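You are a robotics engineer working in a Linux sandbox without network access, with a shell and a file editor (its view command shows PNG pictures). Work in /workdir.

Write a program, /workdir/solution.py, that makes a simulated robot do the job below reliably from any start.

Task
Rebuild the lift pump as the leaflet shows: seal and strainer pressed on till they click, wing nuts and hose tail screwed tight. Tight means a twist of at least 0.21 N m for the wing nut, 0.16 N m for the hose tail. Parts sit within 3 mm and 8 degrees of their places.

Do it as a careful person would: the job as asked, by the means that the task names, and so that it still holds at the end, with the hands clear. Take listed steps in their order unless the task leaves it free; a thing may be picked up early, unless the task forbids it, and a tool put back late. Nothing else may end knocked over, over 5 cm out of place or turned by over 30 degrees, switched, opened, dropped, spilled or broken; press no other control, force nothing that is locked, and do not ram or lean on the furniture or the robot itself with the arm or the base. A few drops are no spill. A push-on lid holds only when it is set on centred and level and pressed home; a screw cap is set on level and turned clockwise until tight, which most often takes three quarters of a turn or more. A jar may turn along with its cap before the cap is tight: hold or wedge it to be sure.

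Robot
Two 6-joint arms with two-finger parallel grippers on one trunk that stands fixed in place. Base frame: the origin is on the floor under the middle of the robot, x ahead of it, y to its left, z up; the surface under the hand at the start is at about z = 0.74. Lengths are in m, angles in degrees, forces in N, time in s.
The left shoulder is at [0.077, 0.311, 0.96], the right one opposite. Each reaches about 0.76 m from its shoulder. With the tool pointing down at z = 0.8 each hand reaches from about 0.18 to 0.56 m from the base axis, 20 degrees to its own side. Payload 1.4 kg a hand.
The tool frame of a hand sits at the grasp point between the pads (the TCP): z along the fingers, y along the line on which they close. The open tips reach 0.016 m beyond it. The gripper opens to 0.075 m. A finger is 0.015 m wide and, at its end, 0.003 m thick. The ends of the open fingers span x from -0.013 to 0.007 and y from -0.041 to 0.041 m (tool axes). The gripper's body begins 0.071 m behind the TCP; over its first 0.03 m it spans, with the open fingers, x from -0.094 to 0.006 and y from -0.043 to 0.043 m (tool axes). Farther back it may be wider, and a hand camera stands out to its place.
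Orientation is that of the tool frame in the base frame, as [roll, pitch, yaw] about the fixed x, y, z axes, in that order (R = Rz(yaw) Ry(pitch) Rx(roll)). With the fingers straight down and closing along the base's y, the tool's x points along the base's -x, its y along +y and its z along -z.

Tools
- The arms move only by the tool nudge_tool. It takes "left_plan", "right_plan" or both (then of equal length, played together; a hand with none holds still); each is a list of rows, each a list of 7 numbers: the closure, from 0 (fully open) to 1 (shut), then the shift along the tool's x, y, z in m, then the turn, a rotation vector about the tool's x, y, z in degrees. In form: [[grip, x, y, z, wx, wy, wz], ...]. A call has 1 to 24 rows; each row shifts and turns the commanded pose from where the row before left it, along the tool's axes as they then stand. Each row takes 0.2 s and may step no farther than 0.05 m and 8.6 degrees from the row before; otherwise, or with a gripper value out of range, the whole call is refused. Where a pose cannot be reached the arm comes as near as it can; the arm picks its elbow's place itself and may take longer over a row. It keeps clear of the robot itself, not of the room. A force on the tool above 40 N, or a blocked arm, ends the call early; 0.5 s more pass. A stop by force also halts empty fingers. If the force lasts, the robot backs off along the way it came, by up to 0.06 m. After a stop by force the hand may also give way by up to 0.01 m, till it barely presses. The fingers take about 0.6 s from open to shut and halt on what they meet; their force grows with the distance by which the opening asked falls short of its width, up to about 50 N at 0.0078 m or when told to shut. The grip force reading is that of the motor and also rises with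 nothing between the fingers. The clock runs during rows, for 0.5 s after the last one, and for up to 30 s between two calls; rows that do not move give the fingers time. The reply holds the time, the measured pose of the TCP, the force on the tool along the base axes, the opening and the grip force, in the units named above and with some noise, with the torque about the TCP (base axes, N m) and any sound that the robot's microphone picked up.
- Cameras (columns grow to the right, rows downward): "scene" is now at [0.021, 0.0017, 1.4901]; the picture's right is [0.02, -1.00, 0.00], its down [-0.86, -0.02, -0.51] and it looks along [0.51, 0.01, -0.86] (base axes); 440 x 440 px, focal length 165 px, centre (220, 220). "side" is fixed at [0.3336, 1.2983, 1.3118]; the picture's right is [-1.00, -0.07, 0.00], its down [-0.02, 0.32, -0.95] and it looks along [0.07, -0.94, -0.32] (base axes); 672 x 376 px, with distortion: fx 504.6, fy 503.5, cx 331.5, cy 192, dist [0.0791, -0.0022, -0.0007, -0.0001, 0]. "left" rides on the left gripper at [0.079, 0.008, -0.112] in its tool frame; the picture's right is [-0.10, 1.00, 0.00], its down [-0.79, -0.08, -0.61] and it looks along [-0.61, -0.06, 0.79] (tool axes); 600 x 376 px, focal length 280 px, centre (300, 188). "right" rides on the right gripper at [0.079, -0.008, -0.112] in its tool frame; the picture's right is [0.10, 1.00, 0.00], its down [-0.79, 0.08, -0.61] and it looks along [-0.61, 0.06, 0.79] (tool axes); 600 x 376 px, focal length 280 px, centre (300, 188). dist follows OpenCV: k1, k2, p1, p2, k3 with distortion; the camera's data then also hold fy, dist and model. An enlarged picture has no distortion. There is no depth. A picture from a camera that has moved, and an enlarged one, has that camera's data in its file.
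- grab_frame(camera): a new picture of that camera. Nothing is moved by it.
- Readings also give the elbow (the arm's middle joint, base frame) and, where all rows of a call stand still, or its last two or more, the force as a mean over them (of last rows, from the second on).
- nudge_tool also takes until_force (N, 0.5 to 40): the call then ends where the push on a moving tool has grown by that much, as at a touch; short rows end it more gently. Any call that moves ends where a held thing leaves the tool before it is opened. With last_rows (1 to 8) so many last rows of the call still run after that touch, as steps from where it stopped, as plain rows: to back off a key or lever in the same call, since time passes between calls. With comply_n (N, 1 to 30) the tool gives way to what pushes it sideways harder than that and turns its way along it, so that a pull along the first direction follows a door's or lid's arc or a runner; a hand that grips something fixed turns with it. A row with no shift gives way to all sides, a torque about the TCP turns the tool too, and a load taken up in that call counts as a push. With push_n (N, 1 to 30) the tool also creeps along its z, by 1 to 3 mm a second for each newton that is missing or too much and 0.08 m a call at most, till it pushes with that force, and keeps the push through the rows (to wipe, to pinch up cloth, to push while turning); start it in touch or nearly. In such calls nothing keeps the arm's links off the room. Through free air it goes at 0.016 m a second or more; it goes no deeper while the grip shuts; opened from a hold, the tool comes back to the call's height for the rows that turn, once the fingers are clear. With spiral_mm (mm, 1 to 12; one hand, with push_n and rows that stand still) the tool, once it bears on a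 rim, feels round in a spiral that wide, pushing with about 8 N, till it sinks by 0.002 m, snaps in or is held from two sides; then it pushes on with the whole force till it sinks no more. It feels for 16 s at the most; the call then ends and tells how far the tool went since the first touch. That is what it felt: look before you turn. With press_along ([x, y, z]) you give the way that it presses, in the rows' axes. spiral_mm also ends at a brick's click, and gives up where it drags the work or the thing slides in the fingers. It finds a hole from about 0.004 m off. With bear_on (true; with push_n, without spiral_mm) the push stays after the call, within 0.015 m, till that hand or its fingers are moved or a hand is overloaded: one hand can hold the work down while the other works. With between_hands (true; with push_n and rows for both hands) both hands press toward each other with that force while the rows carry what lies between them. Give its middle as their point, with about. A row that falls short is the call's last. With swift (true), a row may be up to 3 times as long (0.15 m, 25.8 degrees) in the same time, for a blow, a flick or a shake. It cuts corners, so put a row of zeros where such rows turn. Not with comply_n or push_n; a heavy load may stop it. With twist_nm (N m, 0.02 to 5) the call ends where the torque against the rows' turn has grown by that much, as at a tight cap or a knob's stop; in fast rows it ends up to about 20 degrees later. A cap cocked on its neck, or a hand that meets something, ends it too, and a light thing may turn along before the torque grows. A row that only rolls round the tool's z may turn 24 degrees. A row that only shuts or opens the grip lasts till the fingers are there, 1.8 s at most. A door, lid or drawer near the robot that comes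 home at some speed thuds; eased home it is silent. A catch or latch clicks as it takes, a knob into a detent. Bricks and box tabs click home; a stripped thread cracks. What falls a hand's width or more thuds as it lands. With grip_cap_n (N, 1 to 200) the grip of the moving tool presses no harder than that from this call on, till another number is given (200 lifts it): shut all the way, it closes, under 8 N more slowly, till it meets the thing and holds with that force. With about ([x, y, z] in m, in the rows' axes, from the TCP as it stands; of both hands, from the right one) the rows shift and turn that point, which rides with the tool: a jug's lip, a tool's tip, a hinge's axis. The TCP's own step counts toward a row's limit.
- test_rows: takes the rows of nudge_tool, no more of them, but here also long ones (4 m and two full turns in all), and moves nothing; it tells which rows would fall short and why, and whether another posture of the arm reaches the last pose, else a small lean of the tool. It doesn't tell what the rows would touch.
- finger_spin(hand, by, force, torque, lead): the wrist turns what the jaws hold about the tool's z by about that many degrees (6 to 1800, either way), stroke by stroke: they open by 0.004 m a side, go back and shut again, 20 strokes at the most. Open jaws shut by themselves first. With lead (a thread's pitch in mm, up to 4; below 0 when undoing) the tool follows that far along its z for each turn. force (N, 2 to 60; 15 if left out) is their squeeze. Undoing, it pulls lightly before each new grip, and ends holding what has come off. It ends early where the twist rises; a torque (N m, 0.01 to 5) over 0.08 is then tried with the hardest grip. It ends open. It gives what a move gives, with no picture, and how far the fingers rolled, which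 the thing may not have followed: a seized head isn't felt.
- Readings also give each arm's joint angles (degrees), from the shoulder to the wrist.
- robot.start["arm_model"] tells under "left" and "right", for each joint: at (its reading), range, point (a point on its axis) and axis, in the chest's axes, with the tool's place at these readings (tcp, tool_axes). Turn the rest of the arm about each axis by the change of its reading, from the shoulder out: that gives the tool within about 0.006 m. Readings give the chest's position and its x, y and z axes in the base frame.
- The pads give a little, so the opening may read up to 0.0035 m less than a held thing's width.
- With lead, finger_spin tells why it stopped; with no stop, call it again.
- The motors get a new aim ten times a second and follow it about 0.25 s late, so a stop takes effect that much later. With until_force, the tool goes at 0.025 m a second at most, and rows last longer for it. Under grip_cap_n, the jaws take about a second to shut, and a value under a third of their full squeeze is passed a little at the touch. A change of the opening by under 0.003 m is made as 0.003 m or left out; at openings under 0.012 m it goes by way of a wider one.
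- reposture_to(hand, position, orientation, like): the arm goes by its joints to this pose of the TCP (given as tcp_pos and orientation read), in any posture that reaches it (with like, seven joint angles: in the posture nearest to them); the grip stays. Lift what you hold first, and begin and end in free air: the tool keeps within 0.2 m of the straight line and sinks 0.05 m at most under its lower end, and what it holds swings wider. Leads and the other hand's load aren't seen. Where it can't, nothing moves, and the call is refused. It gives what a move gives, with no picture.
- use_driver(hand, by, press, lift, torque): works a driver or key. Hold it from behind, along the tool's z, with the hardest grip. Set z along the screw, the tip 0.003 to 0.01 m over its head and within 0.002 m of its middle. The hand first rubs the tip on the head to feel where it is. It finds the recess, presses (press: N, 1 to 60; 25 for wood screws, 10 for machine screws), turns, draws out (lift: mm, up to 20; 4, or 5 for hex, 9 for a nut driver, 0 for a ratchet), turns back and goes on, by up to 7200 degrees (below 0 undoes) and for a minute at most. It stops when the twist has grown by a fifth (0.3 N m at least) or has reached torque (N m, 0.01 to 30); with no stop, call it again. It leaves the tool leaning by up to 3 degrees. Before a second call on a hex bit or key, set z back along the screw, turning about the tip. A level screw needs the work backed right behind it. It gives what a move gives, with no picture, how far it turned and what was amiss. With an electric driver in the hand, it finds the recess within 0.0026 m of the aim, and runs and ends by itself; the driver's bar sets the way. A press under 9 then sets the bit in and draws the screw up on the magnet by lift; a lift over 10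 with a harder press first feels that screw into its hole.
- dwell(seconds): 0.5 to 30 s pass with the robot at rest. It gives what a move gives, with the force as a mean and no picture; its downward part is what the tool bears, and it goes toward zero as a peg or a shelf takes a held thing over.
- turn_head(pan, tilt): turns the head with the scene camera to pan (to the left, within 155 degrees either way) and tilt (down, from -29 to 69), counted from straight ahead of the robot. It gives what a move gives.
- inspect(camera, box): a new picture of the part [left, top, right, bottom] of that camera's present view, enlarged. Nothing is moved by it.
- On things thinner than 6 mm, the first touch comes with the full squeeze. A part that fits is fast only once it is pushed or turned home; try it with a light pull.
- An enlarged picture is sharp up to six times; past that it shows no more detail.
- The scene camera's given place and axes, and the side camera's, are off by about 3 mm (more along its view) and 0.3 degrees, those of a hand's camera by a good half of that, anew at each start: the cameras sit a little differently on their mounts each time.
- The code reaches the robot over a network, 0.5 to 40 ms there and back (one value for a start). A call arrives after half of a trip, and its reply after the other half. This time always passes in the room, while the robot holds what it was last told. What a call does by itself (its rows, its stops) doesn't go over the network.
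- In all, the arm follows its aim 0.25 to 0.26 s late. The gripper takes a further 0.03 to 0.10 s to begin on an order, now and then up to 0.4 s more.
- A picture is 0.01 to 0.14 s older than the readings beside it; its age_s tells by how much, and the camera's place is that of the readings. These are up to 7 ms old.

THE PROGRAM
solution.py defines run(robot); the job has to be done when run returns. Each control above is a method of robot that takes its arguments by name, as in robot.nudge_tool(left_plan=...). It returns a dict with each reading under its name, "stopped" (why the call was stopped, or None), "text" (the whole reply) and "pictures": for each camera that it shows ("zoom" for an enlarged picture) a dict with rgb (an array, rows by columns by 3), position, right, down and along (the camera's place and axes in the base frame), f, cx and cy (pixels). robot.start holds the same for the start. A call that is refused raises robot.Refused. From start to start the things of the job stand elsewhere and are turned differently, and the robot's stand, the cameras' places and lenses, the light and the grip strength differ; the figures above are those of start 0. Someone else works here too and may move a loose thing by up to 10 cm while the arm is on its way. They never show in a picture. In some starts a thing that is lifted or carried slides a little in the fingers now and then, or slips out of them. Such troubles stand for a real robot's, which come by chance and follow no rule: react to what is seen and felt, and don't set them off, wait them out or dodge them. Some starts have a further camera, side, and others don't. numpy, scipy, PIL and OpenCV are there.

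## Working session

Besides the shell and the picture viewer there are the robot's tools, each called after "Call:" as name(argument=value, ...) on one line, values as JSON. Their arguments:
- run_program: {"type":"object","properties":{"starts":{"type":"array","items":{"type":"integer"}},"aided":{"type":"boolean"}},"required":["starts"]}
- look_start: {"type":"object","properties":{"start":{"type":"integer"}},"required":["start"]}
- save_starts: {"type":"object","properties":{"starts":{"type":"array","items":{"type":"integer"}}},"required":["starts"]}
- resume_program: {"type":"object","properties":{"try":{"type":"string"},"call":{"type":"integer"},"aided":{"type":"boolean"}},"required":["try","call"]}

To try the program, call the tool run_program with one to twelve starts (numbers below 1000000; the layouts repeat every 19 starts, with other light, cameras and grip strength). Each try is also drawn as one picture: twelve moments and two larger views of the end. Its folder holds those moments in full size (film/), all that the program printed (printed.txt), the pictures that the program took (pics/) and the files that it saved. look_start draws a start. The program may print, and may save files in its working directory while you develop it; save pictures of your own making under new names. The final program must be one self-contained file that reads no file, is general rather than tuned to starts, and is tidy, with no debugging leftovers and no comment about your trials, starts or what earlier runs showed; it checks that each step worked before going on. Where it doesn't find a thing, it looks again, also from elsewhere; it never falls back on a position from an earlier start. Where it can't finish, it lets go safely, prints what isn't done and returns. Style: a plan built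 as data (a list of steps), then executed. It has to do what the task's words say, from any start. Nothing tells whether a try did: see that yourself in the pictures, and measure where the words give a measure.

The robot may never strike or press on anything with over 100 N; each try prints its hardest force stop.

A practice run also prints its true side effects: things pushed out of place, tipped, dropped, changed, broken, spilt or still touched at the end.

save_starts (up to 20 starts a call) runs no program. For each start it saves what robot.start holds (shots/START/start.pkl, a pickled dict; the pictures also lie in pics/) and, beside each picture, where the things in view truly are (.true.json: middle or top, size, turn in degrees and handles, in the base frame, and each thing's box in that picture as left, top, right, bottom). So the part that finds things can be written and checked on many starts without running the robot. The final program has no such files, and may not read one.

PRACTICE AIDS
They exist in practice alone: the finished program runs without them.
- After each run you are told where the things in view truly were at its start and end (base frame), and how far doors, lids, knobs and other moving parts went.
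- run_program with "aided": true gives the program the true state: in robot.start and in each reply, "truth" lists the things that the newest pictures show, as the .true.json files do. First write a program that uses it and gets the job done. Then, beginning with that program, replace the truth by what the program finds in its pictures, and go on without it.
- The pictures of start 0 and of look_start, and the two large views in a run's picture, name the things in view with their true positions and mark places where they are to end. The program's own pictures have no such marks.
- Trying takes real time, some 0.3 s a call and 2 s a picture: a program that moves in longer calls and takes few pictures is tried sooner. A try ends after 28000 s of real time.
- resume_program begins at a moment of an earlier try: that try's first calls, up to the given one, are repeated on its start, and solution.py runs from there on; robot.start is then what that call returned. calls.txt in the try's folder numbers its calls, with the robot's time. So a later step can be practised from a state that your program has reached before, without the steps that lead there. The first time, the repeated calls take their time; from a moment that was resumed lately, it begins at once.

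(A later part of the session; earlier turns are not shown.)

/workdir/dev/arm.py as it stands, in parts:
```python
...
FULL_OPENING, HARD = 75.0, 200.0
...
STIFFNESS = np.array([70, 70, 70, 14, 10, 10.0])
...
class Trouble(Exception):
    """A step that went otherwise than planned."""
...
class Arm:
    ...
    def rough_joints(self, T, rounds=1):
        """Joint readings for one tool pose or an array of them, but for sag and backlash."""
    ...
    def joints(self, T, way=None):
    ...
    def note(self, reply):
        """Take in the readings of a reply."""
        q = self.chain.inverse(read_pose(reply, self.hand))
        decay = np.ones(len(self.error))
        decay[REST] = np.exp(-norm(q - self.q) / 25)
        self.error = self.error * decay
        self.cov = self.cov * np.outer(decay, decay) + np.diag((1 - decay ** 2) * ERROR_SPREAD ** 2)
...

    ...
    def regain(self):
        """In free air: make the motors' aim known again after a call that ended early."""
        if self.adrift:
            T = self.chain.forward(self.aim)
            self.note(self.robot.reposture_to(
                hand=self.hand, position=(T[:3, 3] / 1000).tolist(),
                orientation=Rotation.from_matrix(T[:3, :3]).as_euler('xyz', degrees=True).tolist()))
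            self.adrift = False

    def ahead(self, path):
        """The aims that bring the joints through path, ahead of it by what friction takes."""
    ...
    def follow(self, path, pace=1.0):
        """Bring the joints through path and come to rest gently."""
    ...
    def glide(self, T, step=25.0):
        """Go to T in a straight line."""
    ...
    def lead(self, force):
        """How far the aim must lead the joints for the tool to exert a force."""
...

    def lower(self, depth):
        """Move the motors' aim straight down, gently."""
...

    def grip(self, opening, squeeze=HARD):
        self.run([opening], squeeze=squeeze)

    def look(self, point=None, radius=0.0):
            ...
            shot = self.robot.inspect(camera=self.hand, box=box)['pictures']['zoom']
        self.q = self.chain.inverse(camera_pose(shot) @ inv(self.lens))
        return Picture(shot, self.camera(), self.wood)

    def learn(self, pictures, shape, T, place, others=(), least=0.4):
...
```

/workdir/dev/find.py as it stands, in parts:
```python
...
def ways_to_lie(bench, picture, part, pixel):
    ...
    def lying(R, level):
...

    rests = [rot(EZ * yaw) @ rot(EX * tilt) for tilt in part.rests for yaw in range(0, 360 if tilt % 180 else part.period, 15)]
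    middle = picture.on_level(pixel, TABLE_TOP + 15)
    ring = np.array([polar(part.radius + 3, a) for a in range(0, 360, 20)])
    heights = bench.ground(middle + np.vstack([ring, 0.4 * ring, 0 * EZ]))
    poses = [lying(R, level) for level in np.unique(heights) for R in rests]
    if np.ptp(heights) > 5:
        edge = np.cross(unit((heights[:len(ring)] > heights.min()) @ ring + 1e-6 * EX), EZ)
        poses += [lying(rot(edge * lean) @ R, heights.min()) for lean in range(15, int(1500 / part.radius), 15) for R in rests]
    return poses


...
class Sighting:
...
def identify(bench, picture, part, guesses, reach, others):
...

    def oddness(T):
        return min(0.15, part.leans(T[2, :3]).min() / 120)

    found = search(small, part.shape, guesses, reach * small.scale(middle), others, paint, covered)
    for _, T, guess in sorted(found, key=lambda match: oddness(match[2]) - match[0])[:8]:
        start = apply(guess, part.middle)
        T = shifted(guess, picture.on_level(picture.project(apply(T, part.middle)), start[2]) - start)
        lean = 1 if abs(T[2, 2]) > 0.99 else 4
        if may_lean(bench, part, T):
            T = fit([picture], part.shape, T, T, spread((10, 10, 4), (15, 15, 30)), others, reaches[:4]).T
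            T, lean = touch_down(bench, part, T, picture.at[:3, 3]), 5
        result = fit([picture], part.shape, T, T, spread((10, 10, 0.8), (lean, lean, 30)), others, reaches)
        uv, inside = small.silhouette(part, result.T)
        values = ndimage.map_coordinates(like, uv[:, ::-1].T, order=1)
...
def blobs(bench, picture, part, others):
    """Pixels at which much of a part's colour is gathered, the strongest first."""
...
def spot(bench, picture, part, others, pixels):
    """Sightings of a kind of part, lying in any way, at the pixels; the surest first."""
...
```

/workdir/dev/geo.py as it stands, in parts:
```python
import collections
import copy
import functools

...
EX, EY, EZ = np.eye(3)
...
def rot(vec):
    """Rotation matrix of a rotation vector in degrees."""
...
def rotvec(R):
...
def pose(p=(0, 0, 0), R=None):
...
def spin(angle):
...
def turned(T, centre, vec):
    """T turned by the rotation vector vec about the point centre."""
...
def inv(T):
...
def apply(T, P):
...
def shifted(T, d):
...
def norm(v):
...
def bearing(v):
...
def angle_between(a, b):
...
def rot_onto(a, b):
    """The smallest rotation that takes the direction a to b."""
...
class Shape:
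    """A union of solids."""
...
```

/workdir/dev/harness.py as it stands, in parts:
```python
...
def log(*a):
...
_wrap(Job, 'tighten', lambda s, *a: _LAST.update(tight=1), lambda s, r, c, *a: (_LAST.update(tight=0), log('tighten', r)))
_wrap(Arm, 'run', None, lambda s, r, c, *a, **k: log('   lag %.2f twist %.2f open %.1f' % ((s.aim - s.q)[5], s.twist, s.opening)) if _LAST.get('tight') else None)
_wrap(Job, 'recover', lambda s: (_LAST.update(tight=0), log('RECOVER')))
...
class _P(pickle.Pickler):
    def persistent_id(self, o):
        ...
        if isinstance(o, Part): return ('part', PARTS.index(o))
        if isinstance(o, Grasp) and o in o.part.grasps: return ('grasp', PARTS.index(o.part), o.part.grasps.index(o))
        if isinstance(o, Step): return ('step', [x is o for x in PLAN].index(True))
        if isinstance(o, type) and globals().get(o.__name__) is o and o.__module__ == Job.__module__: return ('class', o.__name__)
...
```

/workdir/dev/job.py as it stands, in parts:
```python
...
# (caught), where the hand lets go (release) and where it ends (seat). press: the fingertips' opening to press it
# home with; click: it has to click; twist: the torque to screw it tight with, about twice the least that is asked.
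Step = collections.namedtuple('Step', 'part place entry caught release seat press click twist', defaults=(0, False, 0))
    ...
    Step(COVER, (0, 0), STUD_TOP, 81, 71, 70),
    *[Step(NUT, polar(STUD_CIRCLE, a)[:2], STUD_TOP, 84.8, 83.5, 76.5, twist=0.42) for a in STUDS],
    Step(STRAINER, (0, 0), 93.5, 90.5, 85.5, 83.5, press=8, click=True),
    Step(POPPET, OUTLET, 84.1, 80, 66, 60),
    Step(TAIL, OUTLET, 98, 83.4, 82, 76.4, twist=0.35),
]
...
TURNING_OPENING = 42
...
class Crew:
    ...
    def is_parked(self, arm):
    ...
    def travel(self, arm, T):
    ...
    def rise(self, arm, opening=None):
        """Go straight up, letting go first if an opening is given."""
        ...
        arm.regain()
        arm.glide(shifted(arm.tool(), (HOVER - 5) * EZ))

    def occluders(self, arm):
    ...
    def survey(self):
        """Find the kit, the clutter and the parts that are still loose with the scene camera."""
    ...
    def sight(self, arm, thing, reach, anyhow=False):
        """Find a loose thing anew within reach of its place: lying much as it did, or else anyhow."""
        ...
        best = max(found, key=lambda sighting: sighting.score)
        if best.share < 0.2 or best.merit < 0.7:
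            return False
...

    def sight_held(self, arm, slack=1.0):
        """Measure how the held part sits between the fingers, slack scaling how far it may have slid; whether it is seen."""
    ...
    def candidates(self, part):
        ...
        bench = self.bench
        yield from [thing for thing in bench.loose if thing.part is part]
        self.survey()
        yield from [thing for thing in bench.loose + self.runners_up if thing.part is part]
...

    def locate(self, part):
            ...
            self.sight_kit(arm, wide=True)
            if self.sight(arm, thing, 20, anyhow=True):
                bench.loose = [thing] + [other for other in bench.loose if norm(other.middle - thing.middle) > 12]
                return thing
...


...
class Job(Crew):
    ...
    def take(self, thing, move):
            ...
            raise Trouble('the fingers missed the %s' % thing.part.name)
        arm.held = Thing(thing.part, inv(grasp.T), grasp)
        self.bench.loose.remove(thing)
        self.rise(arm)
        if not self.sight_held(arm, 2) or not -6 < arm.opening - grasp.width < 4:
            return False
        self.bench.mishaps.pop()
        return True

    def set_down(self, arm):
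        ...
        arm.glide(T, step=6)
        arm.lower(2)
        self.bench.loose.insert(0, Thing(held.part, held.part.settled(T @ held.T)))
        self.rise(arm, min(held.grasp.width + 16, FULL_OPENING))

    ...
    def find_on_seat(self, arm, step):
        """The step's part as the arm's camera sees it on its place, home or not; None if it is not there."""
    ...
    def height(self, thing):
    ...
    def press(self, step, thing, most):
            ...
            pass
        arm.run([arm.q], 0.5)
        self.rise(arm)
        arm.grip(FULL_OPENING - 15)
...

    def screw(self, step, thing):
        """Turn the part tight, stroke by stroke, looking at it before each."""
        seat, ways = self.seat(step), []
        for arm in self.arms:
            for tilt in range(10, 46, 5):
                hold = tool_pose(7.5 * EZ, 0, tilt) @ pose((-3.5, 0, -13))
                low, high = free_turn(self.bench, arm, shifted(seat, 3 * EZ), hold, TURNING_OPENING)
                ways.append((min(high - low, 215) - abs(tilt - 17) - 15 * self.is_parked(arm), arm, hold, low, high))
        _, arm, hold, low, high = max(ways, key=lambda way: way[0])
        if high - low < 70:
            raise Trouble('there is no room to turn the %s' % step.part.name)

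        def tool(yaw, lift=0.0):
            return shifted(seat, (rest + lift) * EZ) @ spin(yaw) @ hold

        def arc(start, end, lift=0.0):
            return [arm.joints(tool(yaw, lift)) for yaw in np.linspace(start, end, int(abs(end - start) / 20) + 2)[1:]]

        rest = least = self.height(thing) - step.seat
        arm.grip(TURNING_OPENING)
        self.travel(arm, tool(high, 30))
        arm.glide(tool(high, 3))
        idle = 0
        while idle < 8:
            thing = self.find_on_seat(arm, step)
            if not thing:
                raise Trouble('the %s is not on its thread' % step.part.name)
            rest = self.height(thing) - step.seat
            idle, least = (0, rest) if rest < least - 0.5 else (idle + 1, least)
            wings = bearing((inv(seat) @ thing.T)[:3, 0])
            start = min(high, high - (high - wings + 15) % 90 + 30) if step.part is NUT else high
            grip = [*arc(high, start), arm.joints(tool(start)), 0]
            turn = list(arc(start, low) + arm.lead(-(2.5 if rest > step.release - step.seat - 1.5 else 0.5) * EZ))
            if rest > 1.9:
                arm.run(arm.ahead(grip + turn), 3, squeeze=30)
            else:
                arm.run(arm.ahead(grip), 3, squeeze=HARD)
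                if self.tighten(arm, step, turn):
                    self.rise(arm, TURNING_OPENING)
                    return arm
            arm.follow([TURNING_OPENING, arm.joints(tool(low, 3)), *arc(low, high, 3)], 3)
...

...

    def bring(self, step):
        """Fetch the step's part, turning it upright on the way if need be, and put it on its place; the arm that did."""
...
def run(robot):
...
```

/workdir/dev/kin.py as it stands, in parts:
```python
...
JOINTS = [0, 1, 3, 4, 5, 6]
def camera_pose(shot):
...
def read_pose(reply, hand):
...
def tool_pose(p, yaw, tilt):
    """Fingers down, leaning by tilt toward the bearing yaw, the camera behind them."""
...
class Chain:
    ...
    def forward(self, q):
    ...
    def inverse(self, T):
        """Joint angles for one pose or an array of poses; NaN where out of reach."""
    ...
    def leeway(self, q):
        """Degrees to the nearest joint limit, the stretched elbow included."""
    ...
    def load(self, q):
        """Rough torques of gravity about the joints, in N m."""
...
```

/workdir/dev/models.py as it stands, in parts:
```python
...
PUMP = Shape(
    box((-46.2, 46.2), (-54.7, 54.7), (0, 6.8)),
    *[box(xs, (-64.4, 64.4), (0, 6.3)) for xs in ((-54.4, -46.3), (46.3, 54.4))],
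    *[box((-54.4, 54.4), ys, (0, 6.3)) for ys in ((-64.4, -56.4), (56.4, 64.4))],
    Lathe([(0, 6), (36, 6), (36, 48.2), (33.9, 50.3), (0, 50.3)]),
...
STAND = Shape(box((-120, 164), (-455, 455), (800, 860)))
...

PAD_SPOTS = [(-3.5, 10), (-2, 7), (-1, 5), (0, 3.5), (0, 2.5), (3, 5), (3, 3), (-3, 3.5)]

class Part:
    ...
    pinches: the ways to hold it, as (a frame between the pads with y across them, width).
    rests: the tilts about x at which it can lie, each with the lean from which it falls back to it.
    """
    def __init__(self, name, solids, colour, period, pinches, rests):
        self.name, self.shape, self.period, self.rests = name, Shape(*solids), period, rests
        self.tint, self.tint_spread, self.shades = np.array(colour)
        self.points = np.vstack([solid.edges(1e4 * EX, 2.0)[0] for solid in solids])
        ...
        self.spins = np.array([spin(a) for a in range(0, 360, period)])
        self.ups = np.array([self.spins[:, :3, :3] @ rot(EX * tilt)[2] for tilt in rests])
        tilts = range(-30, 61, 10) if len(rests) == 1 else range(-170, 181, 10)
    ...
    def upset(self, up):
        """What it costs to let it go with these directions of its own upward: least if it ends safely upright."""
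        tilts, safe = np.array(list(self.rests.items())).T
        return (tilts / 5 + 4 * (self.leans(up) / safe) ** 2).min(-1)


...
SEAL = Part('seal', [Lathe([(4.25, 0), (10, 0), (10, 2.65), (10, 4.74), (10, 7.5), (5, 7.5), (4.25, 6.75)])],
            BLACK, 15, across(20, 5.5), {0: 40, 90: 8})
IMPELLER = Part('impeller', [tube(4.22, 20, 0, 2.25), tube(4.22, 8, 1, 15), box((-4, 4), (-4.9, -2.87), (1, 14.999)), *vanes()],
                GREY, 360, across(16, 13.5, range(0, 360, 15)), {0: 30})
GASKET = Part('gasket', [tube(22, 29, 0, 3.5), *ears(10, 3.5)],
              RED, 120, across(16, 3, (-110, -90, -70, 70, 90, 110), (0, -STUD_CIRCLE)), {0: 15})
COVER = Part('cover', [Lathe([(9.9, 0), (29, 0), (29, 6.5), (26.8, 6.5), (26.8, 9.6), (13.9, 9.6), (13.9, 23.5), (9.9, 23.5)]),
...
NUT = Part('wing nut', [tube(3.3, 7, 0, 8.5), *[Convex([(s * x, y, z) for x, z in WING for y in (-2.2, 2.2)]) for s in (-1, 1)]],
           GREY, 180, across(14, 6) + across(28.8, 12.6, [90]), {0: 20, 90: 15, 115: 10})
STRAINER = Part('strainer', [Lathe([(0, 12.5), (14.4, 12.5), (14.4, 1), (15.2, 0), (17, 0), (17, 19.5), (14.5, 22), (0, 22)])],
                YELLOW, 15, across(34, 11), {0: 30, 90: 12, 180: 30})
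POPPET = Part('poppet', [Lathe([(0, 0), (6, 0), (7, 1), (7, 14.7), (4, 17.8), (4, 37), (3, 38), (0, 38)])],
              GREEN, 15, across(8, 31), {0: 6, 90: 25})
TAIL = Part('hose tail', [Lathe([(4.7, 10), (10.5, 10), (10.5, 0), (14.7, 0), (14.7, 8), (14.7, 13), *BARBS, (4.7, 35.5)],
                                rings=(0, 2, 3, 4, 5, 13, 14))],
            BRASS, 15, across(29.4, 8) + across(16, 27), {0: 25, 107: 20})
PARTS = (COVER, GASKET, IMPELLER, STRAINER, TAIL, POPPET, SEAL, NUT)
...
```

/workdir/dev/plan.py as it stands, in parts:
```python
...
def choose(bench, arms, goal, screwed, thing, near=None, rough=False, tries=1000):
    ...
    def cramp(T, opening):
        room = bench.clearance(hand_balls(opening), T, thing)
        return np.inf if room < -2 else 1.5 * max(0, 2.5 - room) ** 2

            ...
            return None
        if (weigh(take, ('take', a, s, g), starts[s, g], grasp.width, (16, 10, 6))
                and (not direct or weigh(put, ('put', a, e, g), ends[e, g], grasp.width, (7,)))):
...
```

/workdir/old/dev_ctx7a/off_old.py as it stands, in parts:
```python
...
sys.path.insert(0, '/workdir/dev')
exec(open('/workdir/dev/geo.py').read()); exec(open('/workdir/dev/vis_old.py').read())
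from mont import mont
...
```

```bash
cd /workdir; python3 - <<'EOF'
import re
def sub(fn, a, b, n=1):
    s = open(fn).read(); assert s.count(a) >= 1, (fn, a); assert n != 1 or s.count(a) == 1, (fn, a, s.count(a)); open(fn, 'w').write(s.replace(a, b))
m = 'dev/models.py'
sub(m, "(0, 3.5), (0, 2.5), (3, 5)", "(1, 5), (0, 3.5), (0, 2.5), (3, 5)")
sub(m, "    rests: the tilts about x at which it can lie, each with the lean from which it falls back to it.",
       "    rests: the ways in which it can lie, as (tilt about x, roll about z, the lean from which it falls back).")
sub(m, "        self.name, self.shape, self.period, self.rests = name, Shape(*solids), period, rests\n",
       "        self.name, self.shape, self.period, self.pinches, self.rests = name, Shape(*solids), period, pinches, rests\n")
sub(m, "self.spins[:, :3, :3] @ rot(EX * tilt)[2] for tilt in rests]", "self.spins[:, :3, :3] @ (rot(EX * tilt) @ rot(EZ * roll))[2] for tilt, roll, _ in rests]")
sub(m, """        tilts, safe = np.array(list(self.rests.items())).T
        return (tilts / 5 + 4 * (self.leans(up) / safe) ** 2).min(-1)
""", """        tilts, _, safe = np.array(self.rests).T
        return (tilts / 5 + 4 * (self.leans(up) / safe) ** 2).min(-1)

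    def pinched(self, T, opening):
        \"\"\"The pose nearest to T, in the tool's frame, in which one of its pinches fills the opening; or None.\"\"\"
        frames = [T @ turn @ at for at, width in self.pinches if -4 < opening - width < 1 for turn in self.spins]
        if frames:
            frame = max(frames, key=lambda frame: abs(frame[1, 1]))
            turn = rotvec(rot_onto(frame[:3, 1] * np.sign(frame[1, 1]), EY))
            return shifted(turned(T, frame[:3, 3], turn), -frame[1, 3] * EY)
""")
for a, b in [("{0: 40, 90: 8}", "[(0, 0, 40), (90, 0, 8)]"), ("{0: 30})", "[(0, 0, 30)])"), ("{0: 15})", "[(0, 0, 15)])"),
             ("{0: 20, 90: 15, 115: 10})", "\n           [(0, 0, 20), (90, 0, 10), (90, -17, 10), (90, 17, 10), (117, 0, 10)])"),
             ("{0: 30, 90: 12, 180: 30}", "[(0, 0, 30), (90, 0, 12), (180, 0, 30)]"), ("{0: 6, 90: 25}", "[(0, 0, 6), (90, 0, 25)]"),
             ("{0: 25, 107: 20}", "[(0, 0, 25), (107, 0, 20)]")]:
    sub(m, a, b, 0)
sub(m, "[90]), \n", "[90]),\n")

f = 'dev/find.py'
sub(f, "    rests = [rot(EZ * yaw) @ rot(EX * tilt) for tilt in part.rests for yaw in range(0, 360 if tilt % 180 else part.period, 15)]\n",
"""    rests = [(rot(EZ * yaw) @ rot(EX * tilt) @ rot(EZ * roll), roll)
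             for tilt, roll, _ in part.rests for yaw in range(0, 360 if tilt % 180 else part.period, 15)]
""")
sub(f, "for level in np.unique(heights) for R in rests]", "for level in np.unique(heights) for R, _ in rests]")
sub(f, "        poses += [lying(rot(edge * lean) @ R, heights.min()) for lean in range(15, int(1500 / part.radius), 15) for R in rests]",
"""        poses += [lying(rot(edge * lean) @ R, heights.min())
                  for lean in range(15, int(1500 / part.radius), 15) for R, roll in rests if not roll]""")
sub(f, """    def oddness(T):
        return min(0.15, part.leans(T[2, :3]).min() / 120)

    found = search(small, part.shape, guesses, reach * small.scale(middle), others, paint, covered)
    for _, T, guess in sorted(found, key=lambda match: oddness(match[2]) - match[0])[:8]:
        start = apply(guess, part.middle)
        T = shifted(guess, picture.on_level(picture.project(apply(T, part.middle)), start[2]) - start)
        lean = 1 if abs(T[2, 2]) > 0.99 else 4
""", """    def oddness(T):
        \"\"\"What speaks against a pose: that the part leans, hovers or is sunk into the kit.\"\"\"
        ground = bench.gaps(apply(T, part.points[::3])).min()
        return min(0.15, part.leans(T[2, :3]).min() / 120) + np.clip(0.06 * (abs(ground) - 2.5), 0, 0.2)

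    found = []
    for score, T, guess in search(small, part.shape, guesses, reach * small.scale(middle), others, paint, covered)[:60]:
        start = apply(guess, part.middle)
        T = shifted(guess, picture.on_level(picture.project(apply(T, part.middle)), start[2]) - start)
        found.append((oddness(T) - score, T))
    for _, T in sorted(found, key=lambda match: match[0])[:8]:
        lean = 1 if abs(T[2, 2]) > 0.99 else 4
""")
sub(f, "        result = fit([picture], part.shape, T, T, spread((10, 10, 0.8), (lean, lean, 30)), others, reaches)\n",
"""        doubt = spread((10, 10, 0.8), (lean, lean, 30)) + spread(0, (0, 0, 8), T[:3, :3])
        result = fit([picture], part.shape, T, T, doubt, others, reaches)
""")

p = 'dev/plan.py'
sub(p, "        if (weigh(take, ('take', a, s, g), starts[s, g], grasp.width, (16, 10, 6))", "        if (weigh(take, ('take', a, s, g), shifted(starts[s, g], 2 * EZ), grasp.width, (16, 10, 6))")
sub(p, "return np.inf if room < -2 else", "return np.inf if room < -1 else")

a = 'dev/arm.py'
sub(a, """        q = self.chain.inverse(read_pose(reply, self.hand))
        decay""", """        q = self.chain.inverse(read_pose(reply, self.hand))
        if np.isnan(q).any():
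            q = np.array(reply[self.hand + '_joint angles'])[JOINTS]
        decay""")
sub(a, """            T = self.chain.forward(self.aim)
            self.note(""", """            T, self.adrift = self.chain.forward(self.aim), False
            self.note(""")
sub(a, "degrees=True).tolist()))\n            self.adrift = False\n", "degrees=True).tolist()))\n")
sub(a, """        self.q = self.chain.inverse(camera_pose(shot) @ inv(self.lens))
""", """        q = self.chain.inverse(camera_pose(shot) @ inv(self.lens))
        self.q = self.q if np.isnan(q).any() else q
""")

j = 'dev/job.py'
sub(j, """        arm.glide(shifted(arm.tool(), (HOVER - 5) * EZ))
""", """        above = shifted(arm.tool(), (HOVER - 5) * EZ)
        if arm.chain.leeway(arm.rough_joints(above)) > 0:
            arm.glide(above)
        else:
            arm.follow([arm.q - 5 * np.eye(6)[1]])
""")
sub(j, "        if best.share < 0.2 or best.merit < 0.7:", "        if best.share < 0.2 or best.share + best.merit < 0.87:")
sub(j, "        yield from [thing for thing in bench.loose if thing.part is part]\n        self.survey()", "        yield from [thing for thing in bench.loose if thing.part is part][:1]\n        self.survey()")
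sub(j, "if self.sight(arm, thing, 20, anyhow=True):\n                bench.loose", "if self.sight(arm, thing, 28, anyhow=True):\n                bench.loose")
sub(j, """        arm.held = Thing(thing.part, inv(grasp.T), grasp)
        self.bench.loose.remove(thing)
        self.rise(arm)
        if not self.sight_held(arm, 2) or not -6 < arm.opening - grasp.width < 4:
            return False
""", """        T = inv(grasp.T) if -6 < arm.opening - grasp.width < 4 else thing.part.pinched(inv(grasp.T), arm.opening)
        arm.held = Thing(thing.part, inv(grasp.T) if T is None else T, grasp)
        self.bench.loose.remove(thing)
        self.rise(arm)
        if not self.sight_held(arm, 2) or T is None:
            return False
""")
sub(j, "        arm.lower(2)\n", "        arm.lower(2)\n        arm.relax()\n")
sub(j, "        arm.run([arm.q], 0.5)\n        self.rise(arm)", "        arm.relax()\n        self.rise(arm)")
sub(j, "            arm.run([arm.q], 0.5)\n", "            arm.relax()\n")
sub(a, "    def grip(self, opening, squeeze=HARD):", """    def relax(self):
        \"\"\"Stop pushing and twisting.\"\"\"
        self.run([self.q], 0.5)

    def grip(self, opening, squeeze=HARD):""")
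s = open(j).read()
i, k = s.index("    def screw(self, step, thing):"), s.index("    def bring(self, step):")
s = s[:i] + '''    def screw(self, step, thing):
        """Turn the part tight, stroke by stroke, looking at it before each."""
        seat, ways = self.seat(step), []
        for arm in self.arms:
            for tilt in range(10, 46, 5):
                hold = tool_pose(7.5 * EZ, 0, tilt) @ pose((1.5 - tilt / 8, 0, -13))
                low, high = free_turn(self.bench, arm, shifted(seat, 3 * EZ), hold, TURNING_OPENING)
                ways.append((min(high - low, 215) - abs(tilt - 17) - 15 * self.is_parked(arm), arm, hold, low, high))
        _, arm, hold, low, high = max(ways, key=lambda way: way[0])
        if high - low < 70:
            raise Trouble('there is no room to turn the %s' % step.part.name)

        def tool(yaw, lift=0.0):
            return shifted(seat, (rest + lift) * EZ) @ spin(yaw) @ hold

        def arc(start, end, lift=0.0):
            return [arm.joints(tool(yaw, lift)) for yaw in np.linspace(start, end, int(abs(end - start) / 20) + 2)[1:]]

        rest = least = self.height(thing) - step.seat
        arm.grip(TURNING_OPENING)
        self.travel(arm, tool(high, 30))
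        arm.glide(tool(high, 3))
        idle = 0
        while idle < 1100:
            thing = self.find_on_seat(arm, step)
            if not thing:
                raise Trouble('the %s is not on its thread' % step.part.name)
            rest, start = self.height(thing) - step.seat, high
            gently = rest < 3
            if step.part is NUT:
                square = high - (high - bearing((inv(seat) @ thing.T)[:3, 0]) + 12) % 90 + 12
                start = min(high, square if gently and square > low + 35 else square + 12)
            idle, least = (0, rest) if rest < least - 0.5 else (idle + max(start - low, 90), least)
            grip = [*arc(high, start), arm.joints(tool(start)), 0]
            turn = list(arc(start, low) + arm.lead(-(2.5 if rest > step.release - step.seat - 1.5 else 0.5) * EZ))
            if not gently:
                arm.run(arm.ahead(grip + turn), 3, squeeze=30)
            else:
                arm.run(arm.ahead(grip), 3, squeeze=HARD)
                if self.tighten(arm, step, turn):
                    self.rise(arm, TURNING_OPENING)
                    return arm
            arm.follow([TURNING_OPENING, arm.joints(turned_back(arm)), *arc(low, high, 3)], 3)
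        raise Trouble('the %s does not screw down' % step.part.name)

    def tighten(self, arm, step, turn):
        """Make the turn till the twist rises, then in small steps till the wrist bears the step's twist; whether it did."""
        width, most = arm.opening, 0
        try:
            arm.run(arm.ahead(turn), 2, twist_nm=0.15)
            return False
        except Stopped:
            T, axis = arm.tool(), self.seat(step)[:3, 3]
        with contextlib.suppress(Stopped):
            for angle in np.arange(3, min(turn_between(T, arm.tool(turn[-1])) + 8, 50), 3.5):
                if most > 1.1 * step.twist or abs(arm.opening - width) > 1.5:
                    break
                arm.run([arm.joints(turned(T, axis, -angle * EZ))])
                most = max(most, arm.wringing())
        arm.relax()
        arm.grip(TURNING_OPENING)
        arm.regain()
        return most > step.twist

''' + s[k:]
s = s.replace("arm.follow([TURNING_OPENING, arm.joints(turned_back(arm)), *arc(low, high, 3)], 3)",
"""end = low + (bearing((inv(seat) @ arm.tool() @ inv(hold))[:3, 0]) - low + 30) % 360 - 30
            arm.follow([TURNING_OPENING, arm.joints(tool(end, 3)), *arc(end, high, 3)], 3)""")
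s = s.replace("twist=0.42", "twist=0.3").replace("twist=0.35", "twist=0.25").replace("the torque to screw it tight with, about twice the least that is asked.", "the torque to screw it tight with, half as much again as is asked.")
open(j, 'w').write(s)
sub(a, "    def lower(self, depth):", """    def wringing(self):
        \"\"\"The clockwise torque about the vertical that the hand surely exerts: by its last joint's lag and by the reading.\"\"\"
        lag = np.radians((self.aim - self.q)[5] - 1) * STIFFNESS[5]
        return min(lag / -self.tool()[2, 2], self.twist + 0.08)

    def lower(self, depth):""")
sub('dev/geo.py', "import copy\n", "import contextlib\nimport copy\n")
EOF
grep -n "rests" dev/*.py t4*.py | grep -v "^dev/x\|_old" | cut -c1-140; cat t41.py | head -40; grep -n "joint angles\|joints" runs/028_start1/*.txt | head -3; python3 -c "
import pickle; d=pickle.load(open('shots/0/start.pkl','rb')); print([k for k in d])"
```

```text
dev/find.py:78:    rests = [(rot(EZ * yaw) @ rot(EX * tilt) @ rot(EZ * roll), roll)
dev/find.py:79:             for tilt, roll, _ in part.rests for yaw in range(0, 360 if tilt % 180 else part.period, 15)]
dev/find.py:83:    poses = [lying(R, level) for level in np.unique(heights) for R, _ in rests]
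dev/find.py:87:                  for lean in range(15, int(1500 / part.radius), 15) for R, roll in rests if not roll]
dev/models.py:57:    rests: the ways in which it can lie, as (tilt about x, roll about z, the lean from which it falls back).
dev/models.py:60:    def __init__(self, name, solids, colour, period, pinches, rests):
dev/models.py:61:        self.name, self.shape, self.period, self.pinches, self.rests = name, Shape(*solids), period, pinches, rests
dev/models.py:67:        self.ups = np.array([self.spins[:, :3, :3] @ (rot(EX * tilt) @ rot(EZ * roll))[2] for tilt, roll, _ in rests])
dev/models.py:68:        tilts = range(-30, 61, 10) if len(rests) == 1 else range(-170, 181, 10)
dev/models.py:78:        """The angles between these directions of its own and the upward one of each of its rests."""
dev/models.py:89:        tilts, _, safe = np.array(self.rests).T
t44.py:11:    k = part.leans(T[2, :3]).argmin(); tilt = list(part.rests)[k]
import sys; sys.path.insert(0,'/workdir/dev')
from vw import *
ims = []
pairs = [a.split(':') for a in sys.argv[1].split(',')]
short = {p.name.split()[-1]: p for p in PARTS}
for true, test in pairs:
  out = []
  for s, f in all_views().items():
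    D = pickle.load(open(f, 'rb')); bench = Bench(D['board'])
    sc = Picture(D['scene']['shot'], D['scene']['at']); sc.wood = wood_colour(sc, bench.board); bench.map_table(sc)
    wood = {c['hand']: wood_colour(Picture(c['shot'], c['at']), D['board'], [(hand_shape(75), c['tool'])]) for c in D['cal']}
    for v in D['views']:
        if BYNAME[v['part']] is not short[true]: continue
        part = short[test]
        p = Picture(v['shot'], v['at'], wood[v['hand']]); others = [(hand_shape(75), v['tool']), (PUMP, D['board']), (STAND, np.eye(4))]
        px = sorted(blobs(bench, p, part, others)[:3], key=lambda uv: norm(uv - p.project(v['m'])))
        t0 = time.time(); r = (spot(bench, p, part, others, px[:1]) + [Sighting(pose(v['m']))])[0]
        im = draw(p, [(part.shape, r.T)], 1, others + [(BOARD, bench.board)])
        im = label(im[:, 112:-112], '%d %.2f %.2f %.0f/%d' % (s, r.share, r.overlap, angle_between(r.T[:3, 2], EZ), v['truth']['tilt']))
        ims.append(im); out.append('%.2f/%.2f/%.2f t%.0f/%d' % (r.share, r.overlap, r.score, angle_between(r.T[:3, 2], EZ), v['truth']['tilt']))
  print(true, 'as', test, ' | '.join(out))
sheet(ims, 9, 215, 215)
['stopped', 'text', 'time_s', 'left_tcp_pos', 'left_orientation', 'left_wrist_force', 'left_wrist_torque', 'left_opening', 'left_gripper_force', 'left_joint angles', 'left_elbow', 'right_tcp_pos', 'right_orientation', 'right_wrist_force', 'right_wrist_torque', 'right_opening', 'right_gripper_force', 'right_joint angles', 'right_elbow', 'chest position', 'chest axes', 'head pan, tilt', 'pictures', 'arm_model']
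```

```bash
cd /workdir; python3 - <<'EOF'
def sub(fn, a, b, n=1):
    s = open(fn).read(); assert s.count(a) >= 1, (fn, a); assert n != 1 or s.count(a) == 1, (fn, a, s.count(a)); open(fn, 'w').write(s.replace(a, b))
j = 'dev/job.py'
sub(j, "twist=0.3)", "twist=0.21)"); sub(j, "twist=0.25)", "twist=0.16)")
sub(j, "the torque to screw it tight with, half as much again as is asked.", "the least torque at which it is tight.")
sub(j, "if most > 1.1 * step.twist or", "if most > step.twist + 0.13 or")
sub(j, "return most > step.twist\n", "return most > step.twist + 0.05\n")
sub(j, "then in small steps till the wrist bears the step's twist; whether it did.", "then in small steps till it is well over the step's twist; whether it is.")
sub('t44.py', "tilt = list(part.rests)[k]", "tilt = part.rests[k][0]")
h = 'dev/harness.py'
sub(h, "log('   lag %.2f twist %.2f open %.1f' % ((s.aim - s.q)[5], s.twist, s.opening))", "log('   lag %.2f twist %.2f open %.1f wring %.2f' % ((s.aim - s.q)[5], s.twist, s.opening, s.wringing()))")
sub(h, "        if isinstance(o, Grasp) and o in o.part.grasps: return ('grasp', PARTS.index(o.part), o.part.grasps.index(o))\n", "")
EOF
cat > t45.py <<'EOF'
import sys; sys.path.insert(0,'/workdir/dev')
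from off import *
ims=[]
for fn in sys.argv[1:]:
    p, d = load_pic(fn); e = d['extra']
    if not e: continue
    bench, part = e['bench'], e['part']; thing = Thing(part, e['T'])
    others = [(hand_shape(e['opening']), e['tool']), (STAND, np.eye(4)), (PUMP, bench.board)] + [(t.part.shape, t.T) for t in bench.built]
    t0=time.time()
    found = [identify(bench, p, part, [thing.T], 10, others)]
    pixels = sorted(blobs(bench, p, part, others)[:3], key=lambda uv: norm(uv - p.project(thing.middle)))
    found += spot(bench, p, part, others, pixels[:1])
    b = max(found, key=lambda s: s.score)
    up = b.T[2,:3]
    print(fn[5:], ' '.join('%.2f/%.2f/%.2f' % (s.share, s.overlap, s.score) for s in found), 'tilt %.0f roll %.0f' % (angle_between(b.T[:3,2], EZ), np.degrees(np.arcsin(up[0]))), apply(b.T, part.middle), '%.1fs' % (time.time()-t0), 'OK' if b.share>=.2 and b.share+b.merit>=.87 else 'NO')
    im = draw(p, [(part.shape, b.T)], 1, others); u = int(np.clip(p.project(apply(b.T, part.middle))[0], 188, 412))
    ims.append(label(im[:, u-188:u+188], fn.split('/')[1][9:]+' '+fn.split('/')[2][1:4]+' %.2f' % b.share))
sheet(ims, 8, 230, 230)
EOF
OMP_NUM_THREADS=1 python3 t45.py runs/028_start{1,6,11}/o*sightwing*.pkl
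```

```text
028_start1/o036_sightwingnut.pkl 0.47/0.70/0.74 0.47/0.72/0.75 tilt 90 roll -19 [ 406.28 -118.21  761.12] 1.2s OK
028_start1/o038_sightwingnut.pkl 0.39/0.29/0.37 0.46/0.29/0.44 tilt 90 roll -18 [ 406.96 -116.62  760.43] 3.8s OK
028_start1/o040_sightwingnut.pkl 0.08/0.33/0.13 0.36/0.39/0.41 tilt 1 roll 0 [393.99   5.36 763.55] 0.9s OK
028_start1/o041_sightwingnut.pkl 0.33/0.31/0.34 0.42/0.31/0.42 tilt 0 roll -0 [393.28   5.12 763.35] 1.0s OK
028_start1/o042_sightwingnut.pkl 0.38/0.31/0.37 0.39/0.31/0.39 tilt 0 roll -0 [393.36   5.37 763.52] 0.9s OK
028_start1/o043_sightwingnut.pkl 0.41/0.23/0.37 0.45/0.23/0.40 tilt 0 roll 0 [394.14   5.39 763.28] 1.0s OK
028_start6/o033_sightwingnut.pkl 0.38/0.77/0.68 0.48/0.77/0.77 tilt 90 roll -8 [ 234.21 -223.1   747.02] 0.9s OK
028_start6/o037_sightwingnut.pkl 0.24/0.66/0.46 0.46/0.69/0.70 tilt 90 roll 20 [ 374.14 -124.25  760.95] 0.9s OK
028_start6/o038_sightwingnut.pkl 0.17/0.29/0.14 0.45/0.33/0.42 tilt 90 roll 19 [ 374.6  -124.03  760.  ] 1.0s OK
028_start6/o039_sightwingnut.pkl 0.19/0.32/0.16 0.44/0.33/0.40 tilt 90 roll 19 [ 374.23 -124.22  760.21] 0.9s OK
028_start6/o041_sightwingnut.pkl 0.24/0.64/0.49 0.46/0.69/0.71 tilt 90 roll 20 [ 374.18 -124.27  760.92] 0.9s OK
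028_start6/o045_sightwingnut.pkl 0.00/0.00/-0.21 0.51/0.15/0.23 tilt 88 roll 14 [ 411.24 -101.58  761.3 ] 0.9s OK
028_start6/o046_sightwingnut.pkl 0.39/0.67/0.66 0.39/0.67/0.66 tilt 92 roll -17 [509.23 139.32 760.47] 3.3s OK
028_start6/o050_sightwingnut.pkl 0.01/0.00/-0.19 0.26/0.31/0.23 tilt 93 roll 3 [420.71 -89.43 760.47] 0.9s NO
028_start6/o051_sightwingnut.pkl 0.36/0.41/0.40 0.37/0.39/0.40 tilt 1 roll -1 [ 535.47 -106.99  749.6 ] 3.2s OK
028_start6/o071_sightwingnut.pkl 0.14/0.61/0.33 0.43/0.66/0.64 tilt 91 roll 19 [ 410.92 -101.71  760.63] 0.9s OK
028_start6/o076_sightwingnut.pkl 0.06/0.18/0.05 0.36/0.46/0.44 tilt 0 roll -0 [ 296.82 -105.36  763.5 ] 0.9s OK
028_start6/o077_sightwingnut.pkl 0.31/0.30/0.31 0.36/0.30/0.36 tilt 0 roll 0 [ 297.7  -104.87  762.92] 1.0s OK
028_start6/o078_sightwingnut.pkl 0.36/0.30/0.34 0.37/0.30/0.36 tilt 0 roll -0 [ 297.57 -105.01  763.28] 0.9s OK
028_start6/o080_sightwingnut.pkl 0.30/0.46/0.37 0.30/0.47/0.37 tilt 0 roll 0 [ 297.06 -105.89  763.33] 0.9s OK
028_start6/o081_sightwingnut.pkl 0.36/0.34/0.39 0.37/0.33/0.39 tilt 0 roll 0 [ 295.65 -105.92  763.13] 1.0s OK
028_start6/o082_sightwingnut.pkl 0.40/0.35/0.42 0.39/0.34/0.40 tilt 0 roll -0 [ 295.64 -105.9   763.18] 3.1s OK
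028_start6/o083_sightwingnut.pkl 0.39/0.23/0.34 0.40/0.22/0.34 tilt 0 roll 0 [ 295.3  -106.38  763.18] 3.4s OK
028_start6/o100_sightwingnut.pkl 0.31/0.49/0.41 0.31/0.50/0.42 tilt 1 roll -0 [289.09 398.02 749.29] 1.0s OK
028_start11/o034_sightwingnut.pkl 0.24/0.54/0.39 0.40/0.63/0.57 tilt 91 roll -23 [ 474.31 -268.32  760.89] 3.3s OK
028_start11/o036_sightwingnut.pkl 0.40/0.20/0.33 tilt 91 roll -22 [ 476.16 -265.22  760.58] 3.2s OK
028_start11/o038_sightwingnut.pkl 0.28/0.51/0.39 0.27/0.52/0.38 tilt 0 roll 0 [ 351.56 -126.91  763.42] 0.9s OK
028_start11/o039_sightwingnut.pkl 0.36/0.30/0.36 0.37/0.30/0.38 tilt 0 roll 0 [ 352.17 -127.33  763.25] 1.0s OK
028_start11/o040_sightwingnut.pkl 0.37/0.32/0.37 0.37/0.32/0.37 tilt 1 roll -0 [ 352.13 -127.37  763.43] 0.9s OK
028_start11/o042_sightwingnut.pkl 0.31/0.52/0.41 0.29/0.52/0.40 tilt 0 roll 0 [ 351.7  -126.68  763.33] 0.9s OK
028_start11/o062_sightwingnut.pkl 0.05/0.15/-0.07 0.33/0.80/0.66 tilt 94 roll -3 [292.39 -51.35 746.1 ] 0.9s OK
028_start11/o064_sightwingnut.pkl 0.00/0.00/-1.00 tilt 91 roll -17 [292.49 -51.83 746.14] 0.0s NO
028_start11/o066_sightwingnut.pkl 0.32/0.45/0.40 0.35/0.46/0.42 tilt 0 roll 0 [350.18   5.63 763.47] 1.0s OK
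028_start11/o067_sightwingnut.pkl 0.36/0.33/0.38 0.36/0.32/0.38 tilt 1 roll 1 [349.41   4.74 763.24] 1.0s OK
028_start11/o068_sightwingnut.pkl 0.37/0.33/0.38 0.37/0.34/0.39 tilt 0 roll 0 [349.47   4.89 763.72] 1.0s OK
028_start11/o069_sightwingnut.pkl 0.37/0.25/0.33 0.47/0.24/0.42 tilt 0 roll -0 [349.65   5.16 763.82] 1.0s OK
028_start11/o091_sightwingnut.pkl 0.47/0.68/0.72 0.47/0.68/0.71 tilt 90 roll -13 [ 427.23 -108.21  761.  ] 0.9s OK
028_start11/o093_sightwingnut.pkl 0.00/0.00/-1.00 tilt 90 roll -18 [ 427.48 -107.96  760.96] 0.0s NO
028_start11/o095_sightwingnut.pkl 0.11/0.23/0.18 0.41/0.76/0.71 tilt 114 roll -1 [336.24  12.06 760.57] 1.3s OK
028_start11/o099_sightwingnut.pkl 0.45/0.76/0.71 0.41/0.75/0.68 tilt 89 roll 13 [347.91 -27.17 761.25] 1.0s OK
028_start11/o102_sightwingnut.pkl 0.43/0.25/0.38 0.41/0.26/0.37 tilt 90 roll 20 [348.26 -29.19 761.66] 1.1s OK
028_start11/o104_sightwingnut.pkl 0.16/0.34/0.21 0.31/0.41/0.39 tilt 0 roll 0 [344.26 -35.31 763.45] 1.0s OK
028_start11/o105_sightwingnut.pkl 0.30/0.38/0.36 0.33/0.37/0.38 tilt 0 roll 0 [344.14 -37.14 763.49] 1.0s OK
028_start11/o106_sightwingnut.pkl 0.35/0.37/0.39 0.35/0.37/0.39 tilt 0 roll 0 [344.25 -37.01 763.56] 1.0s OK
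```

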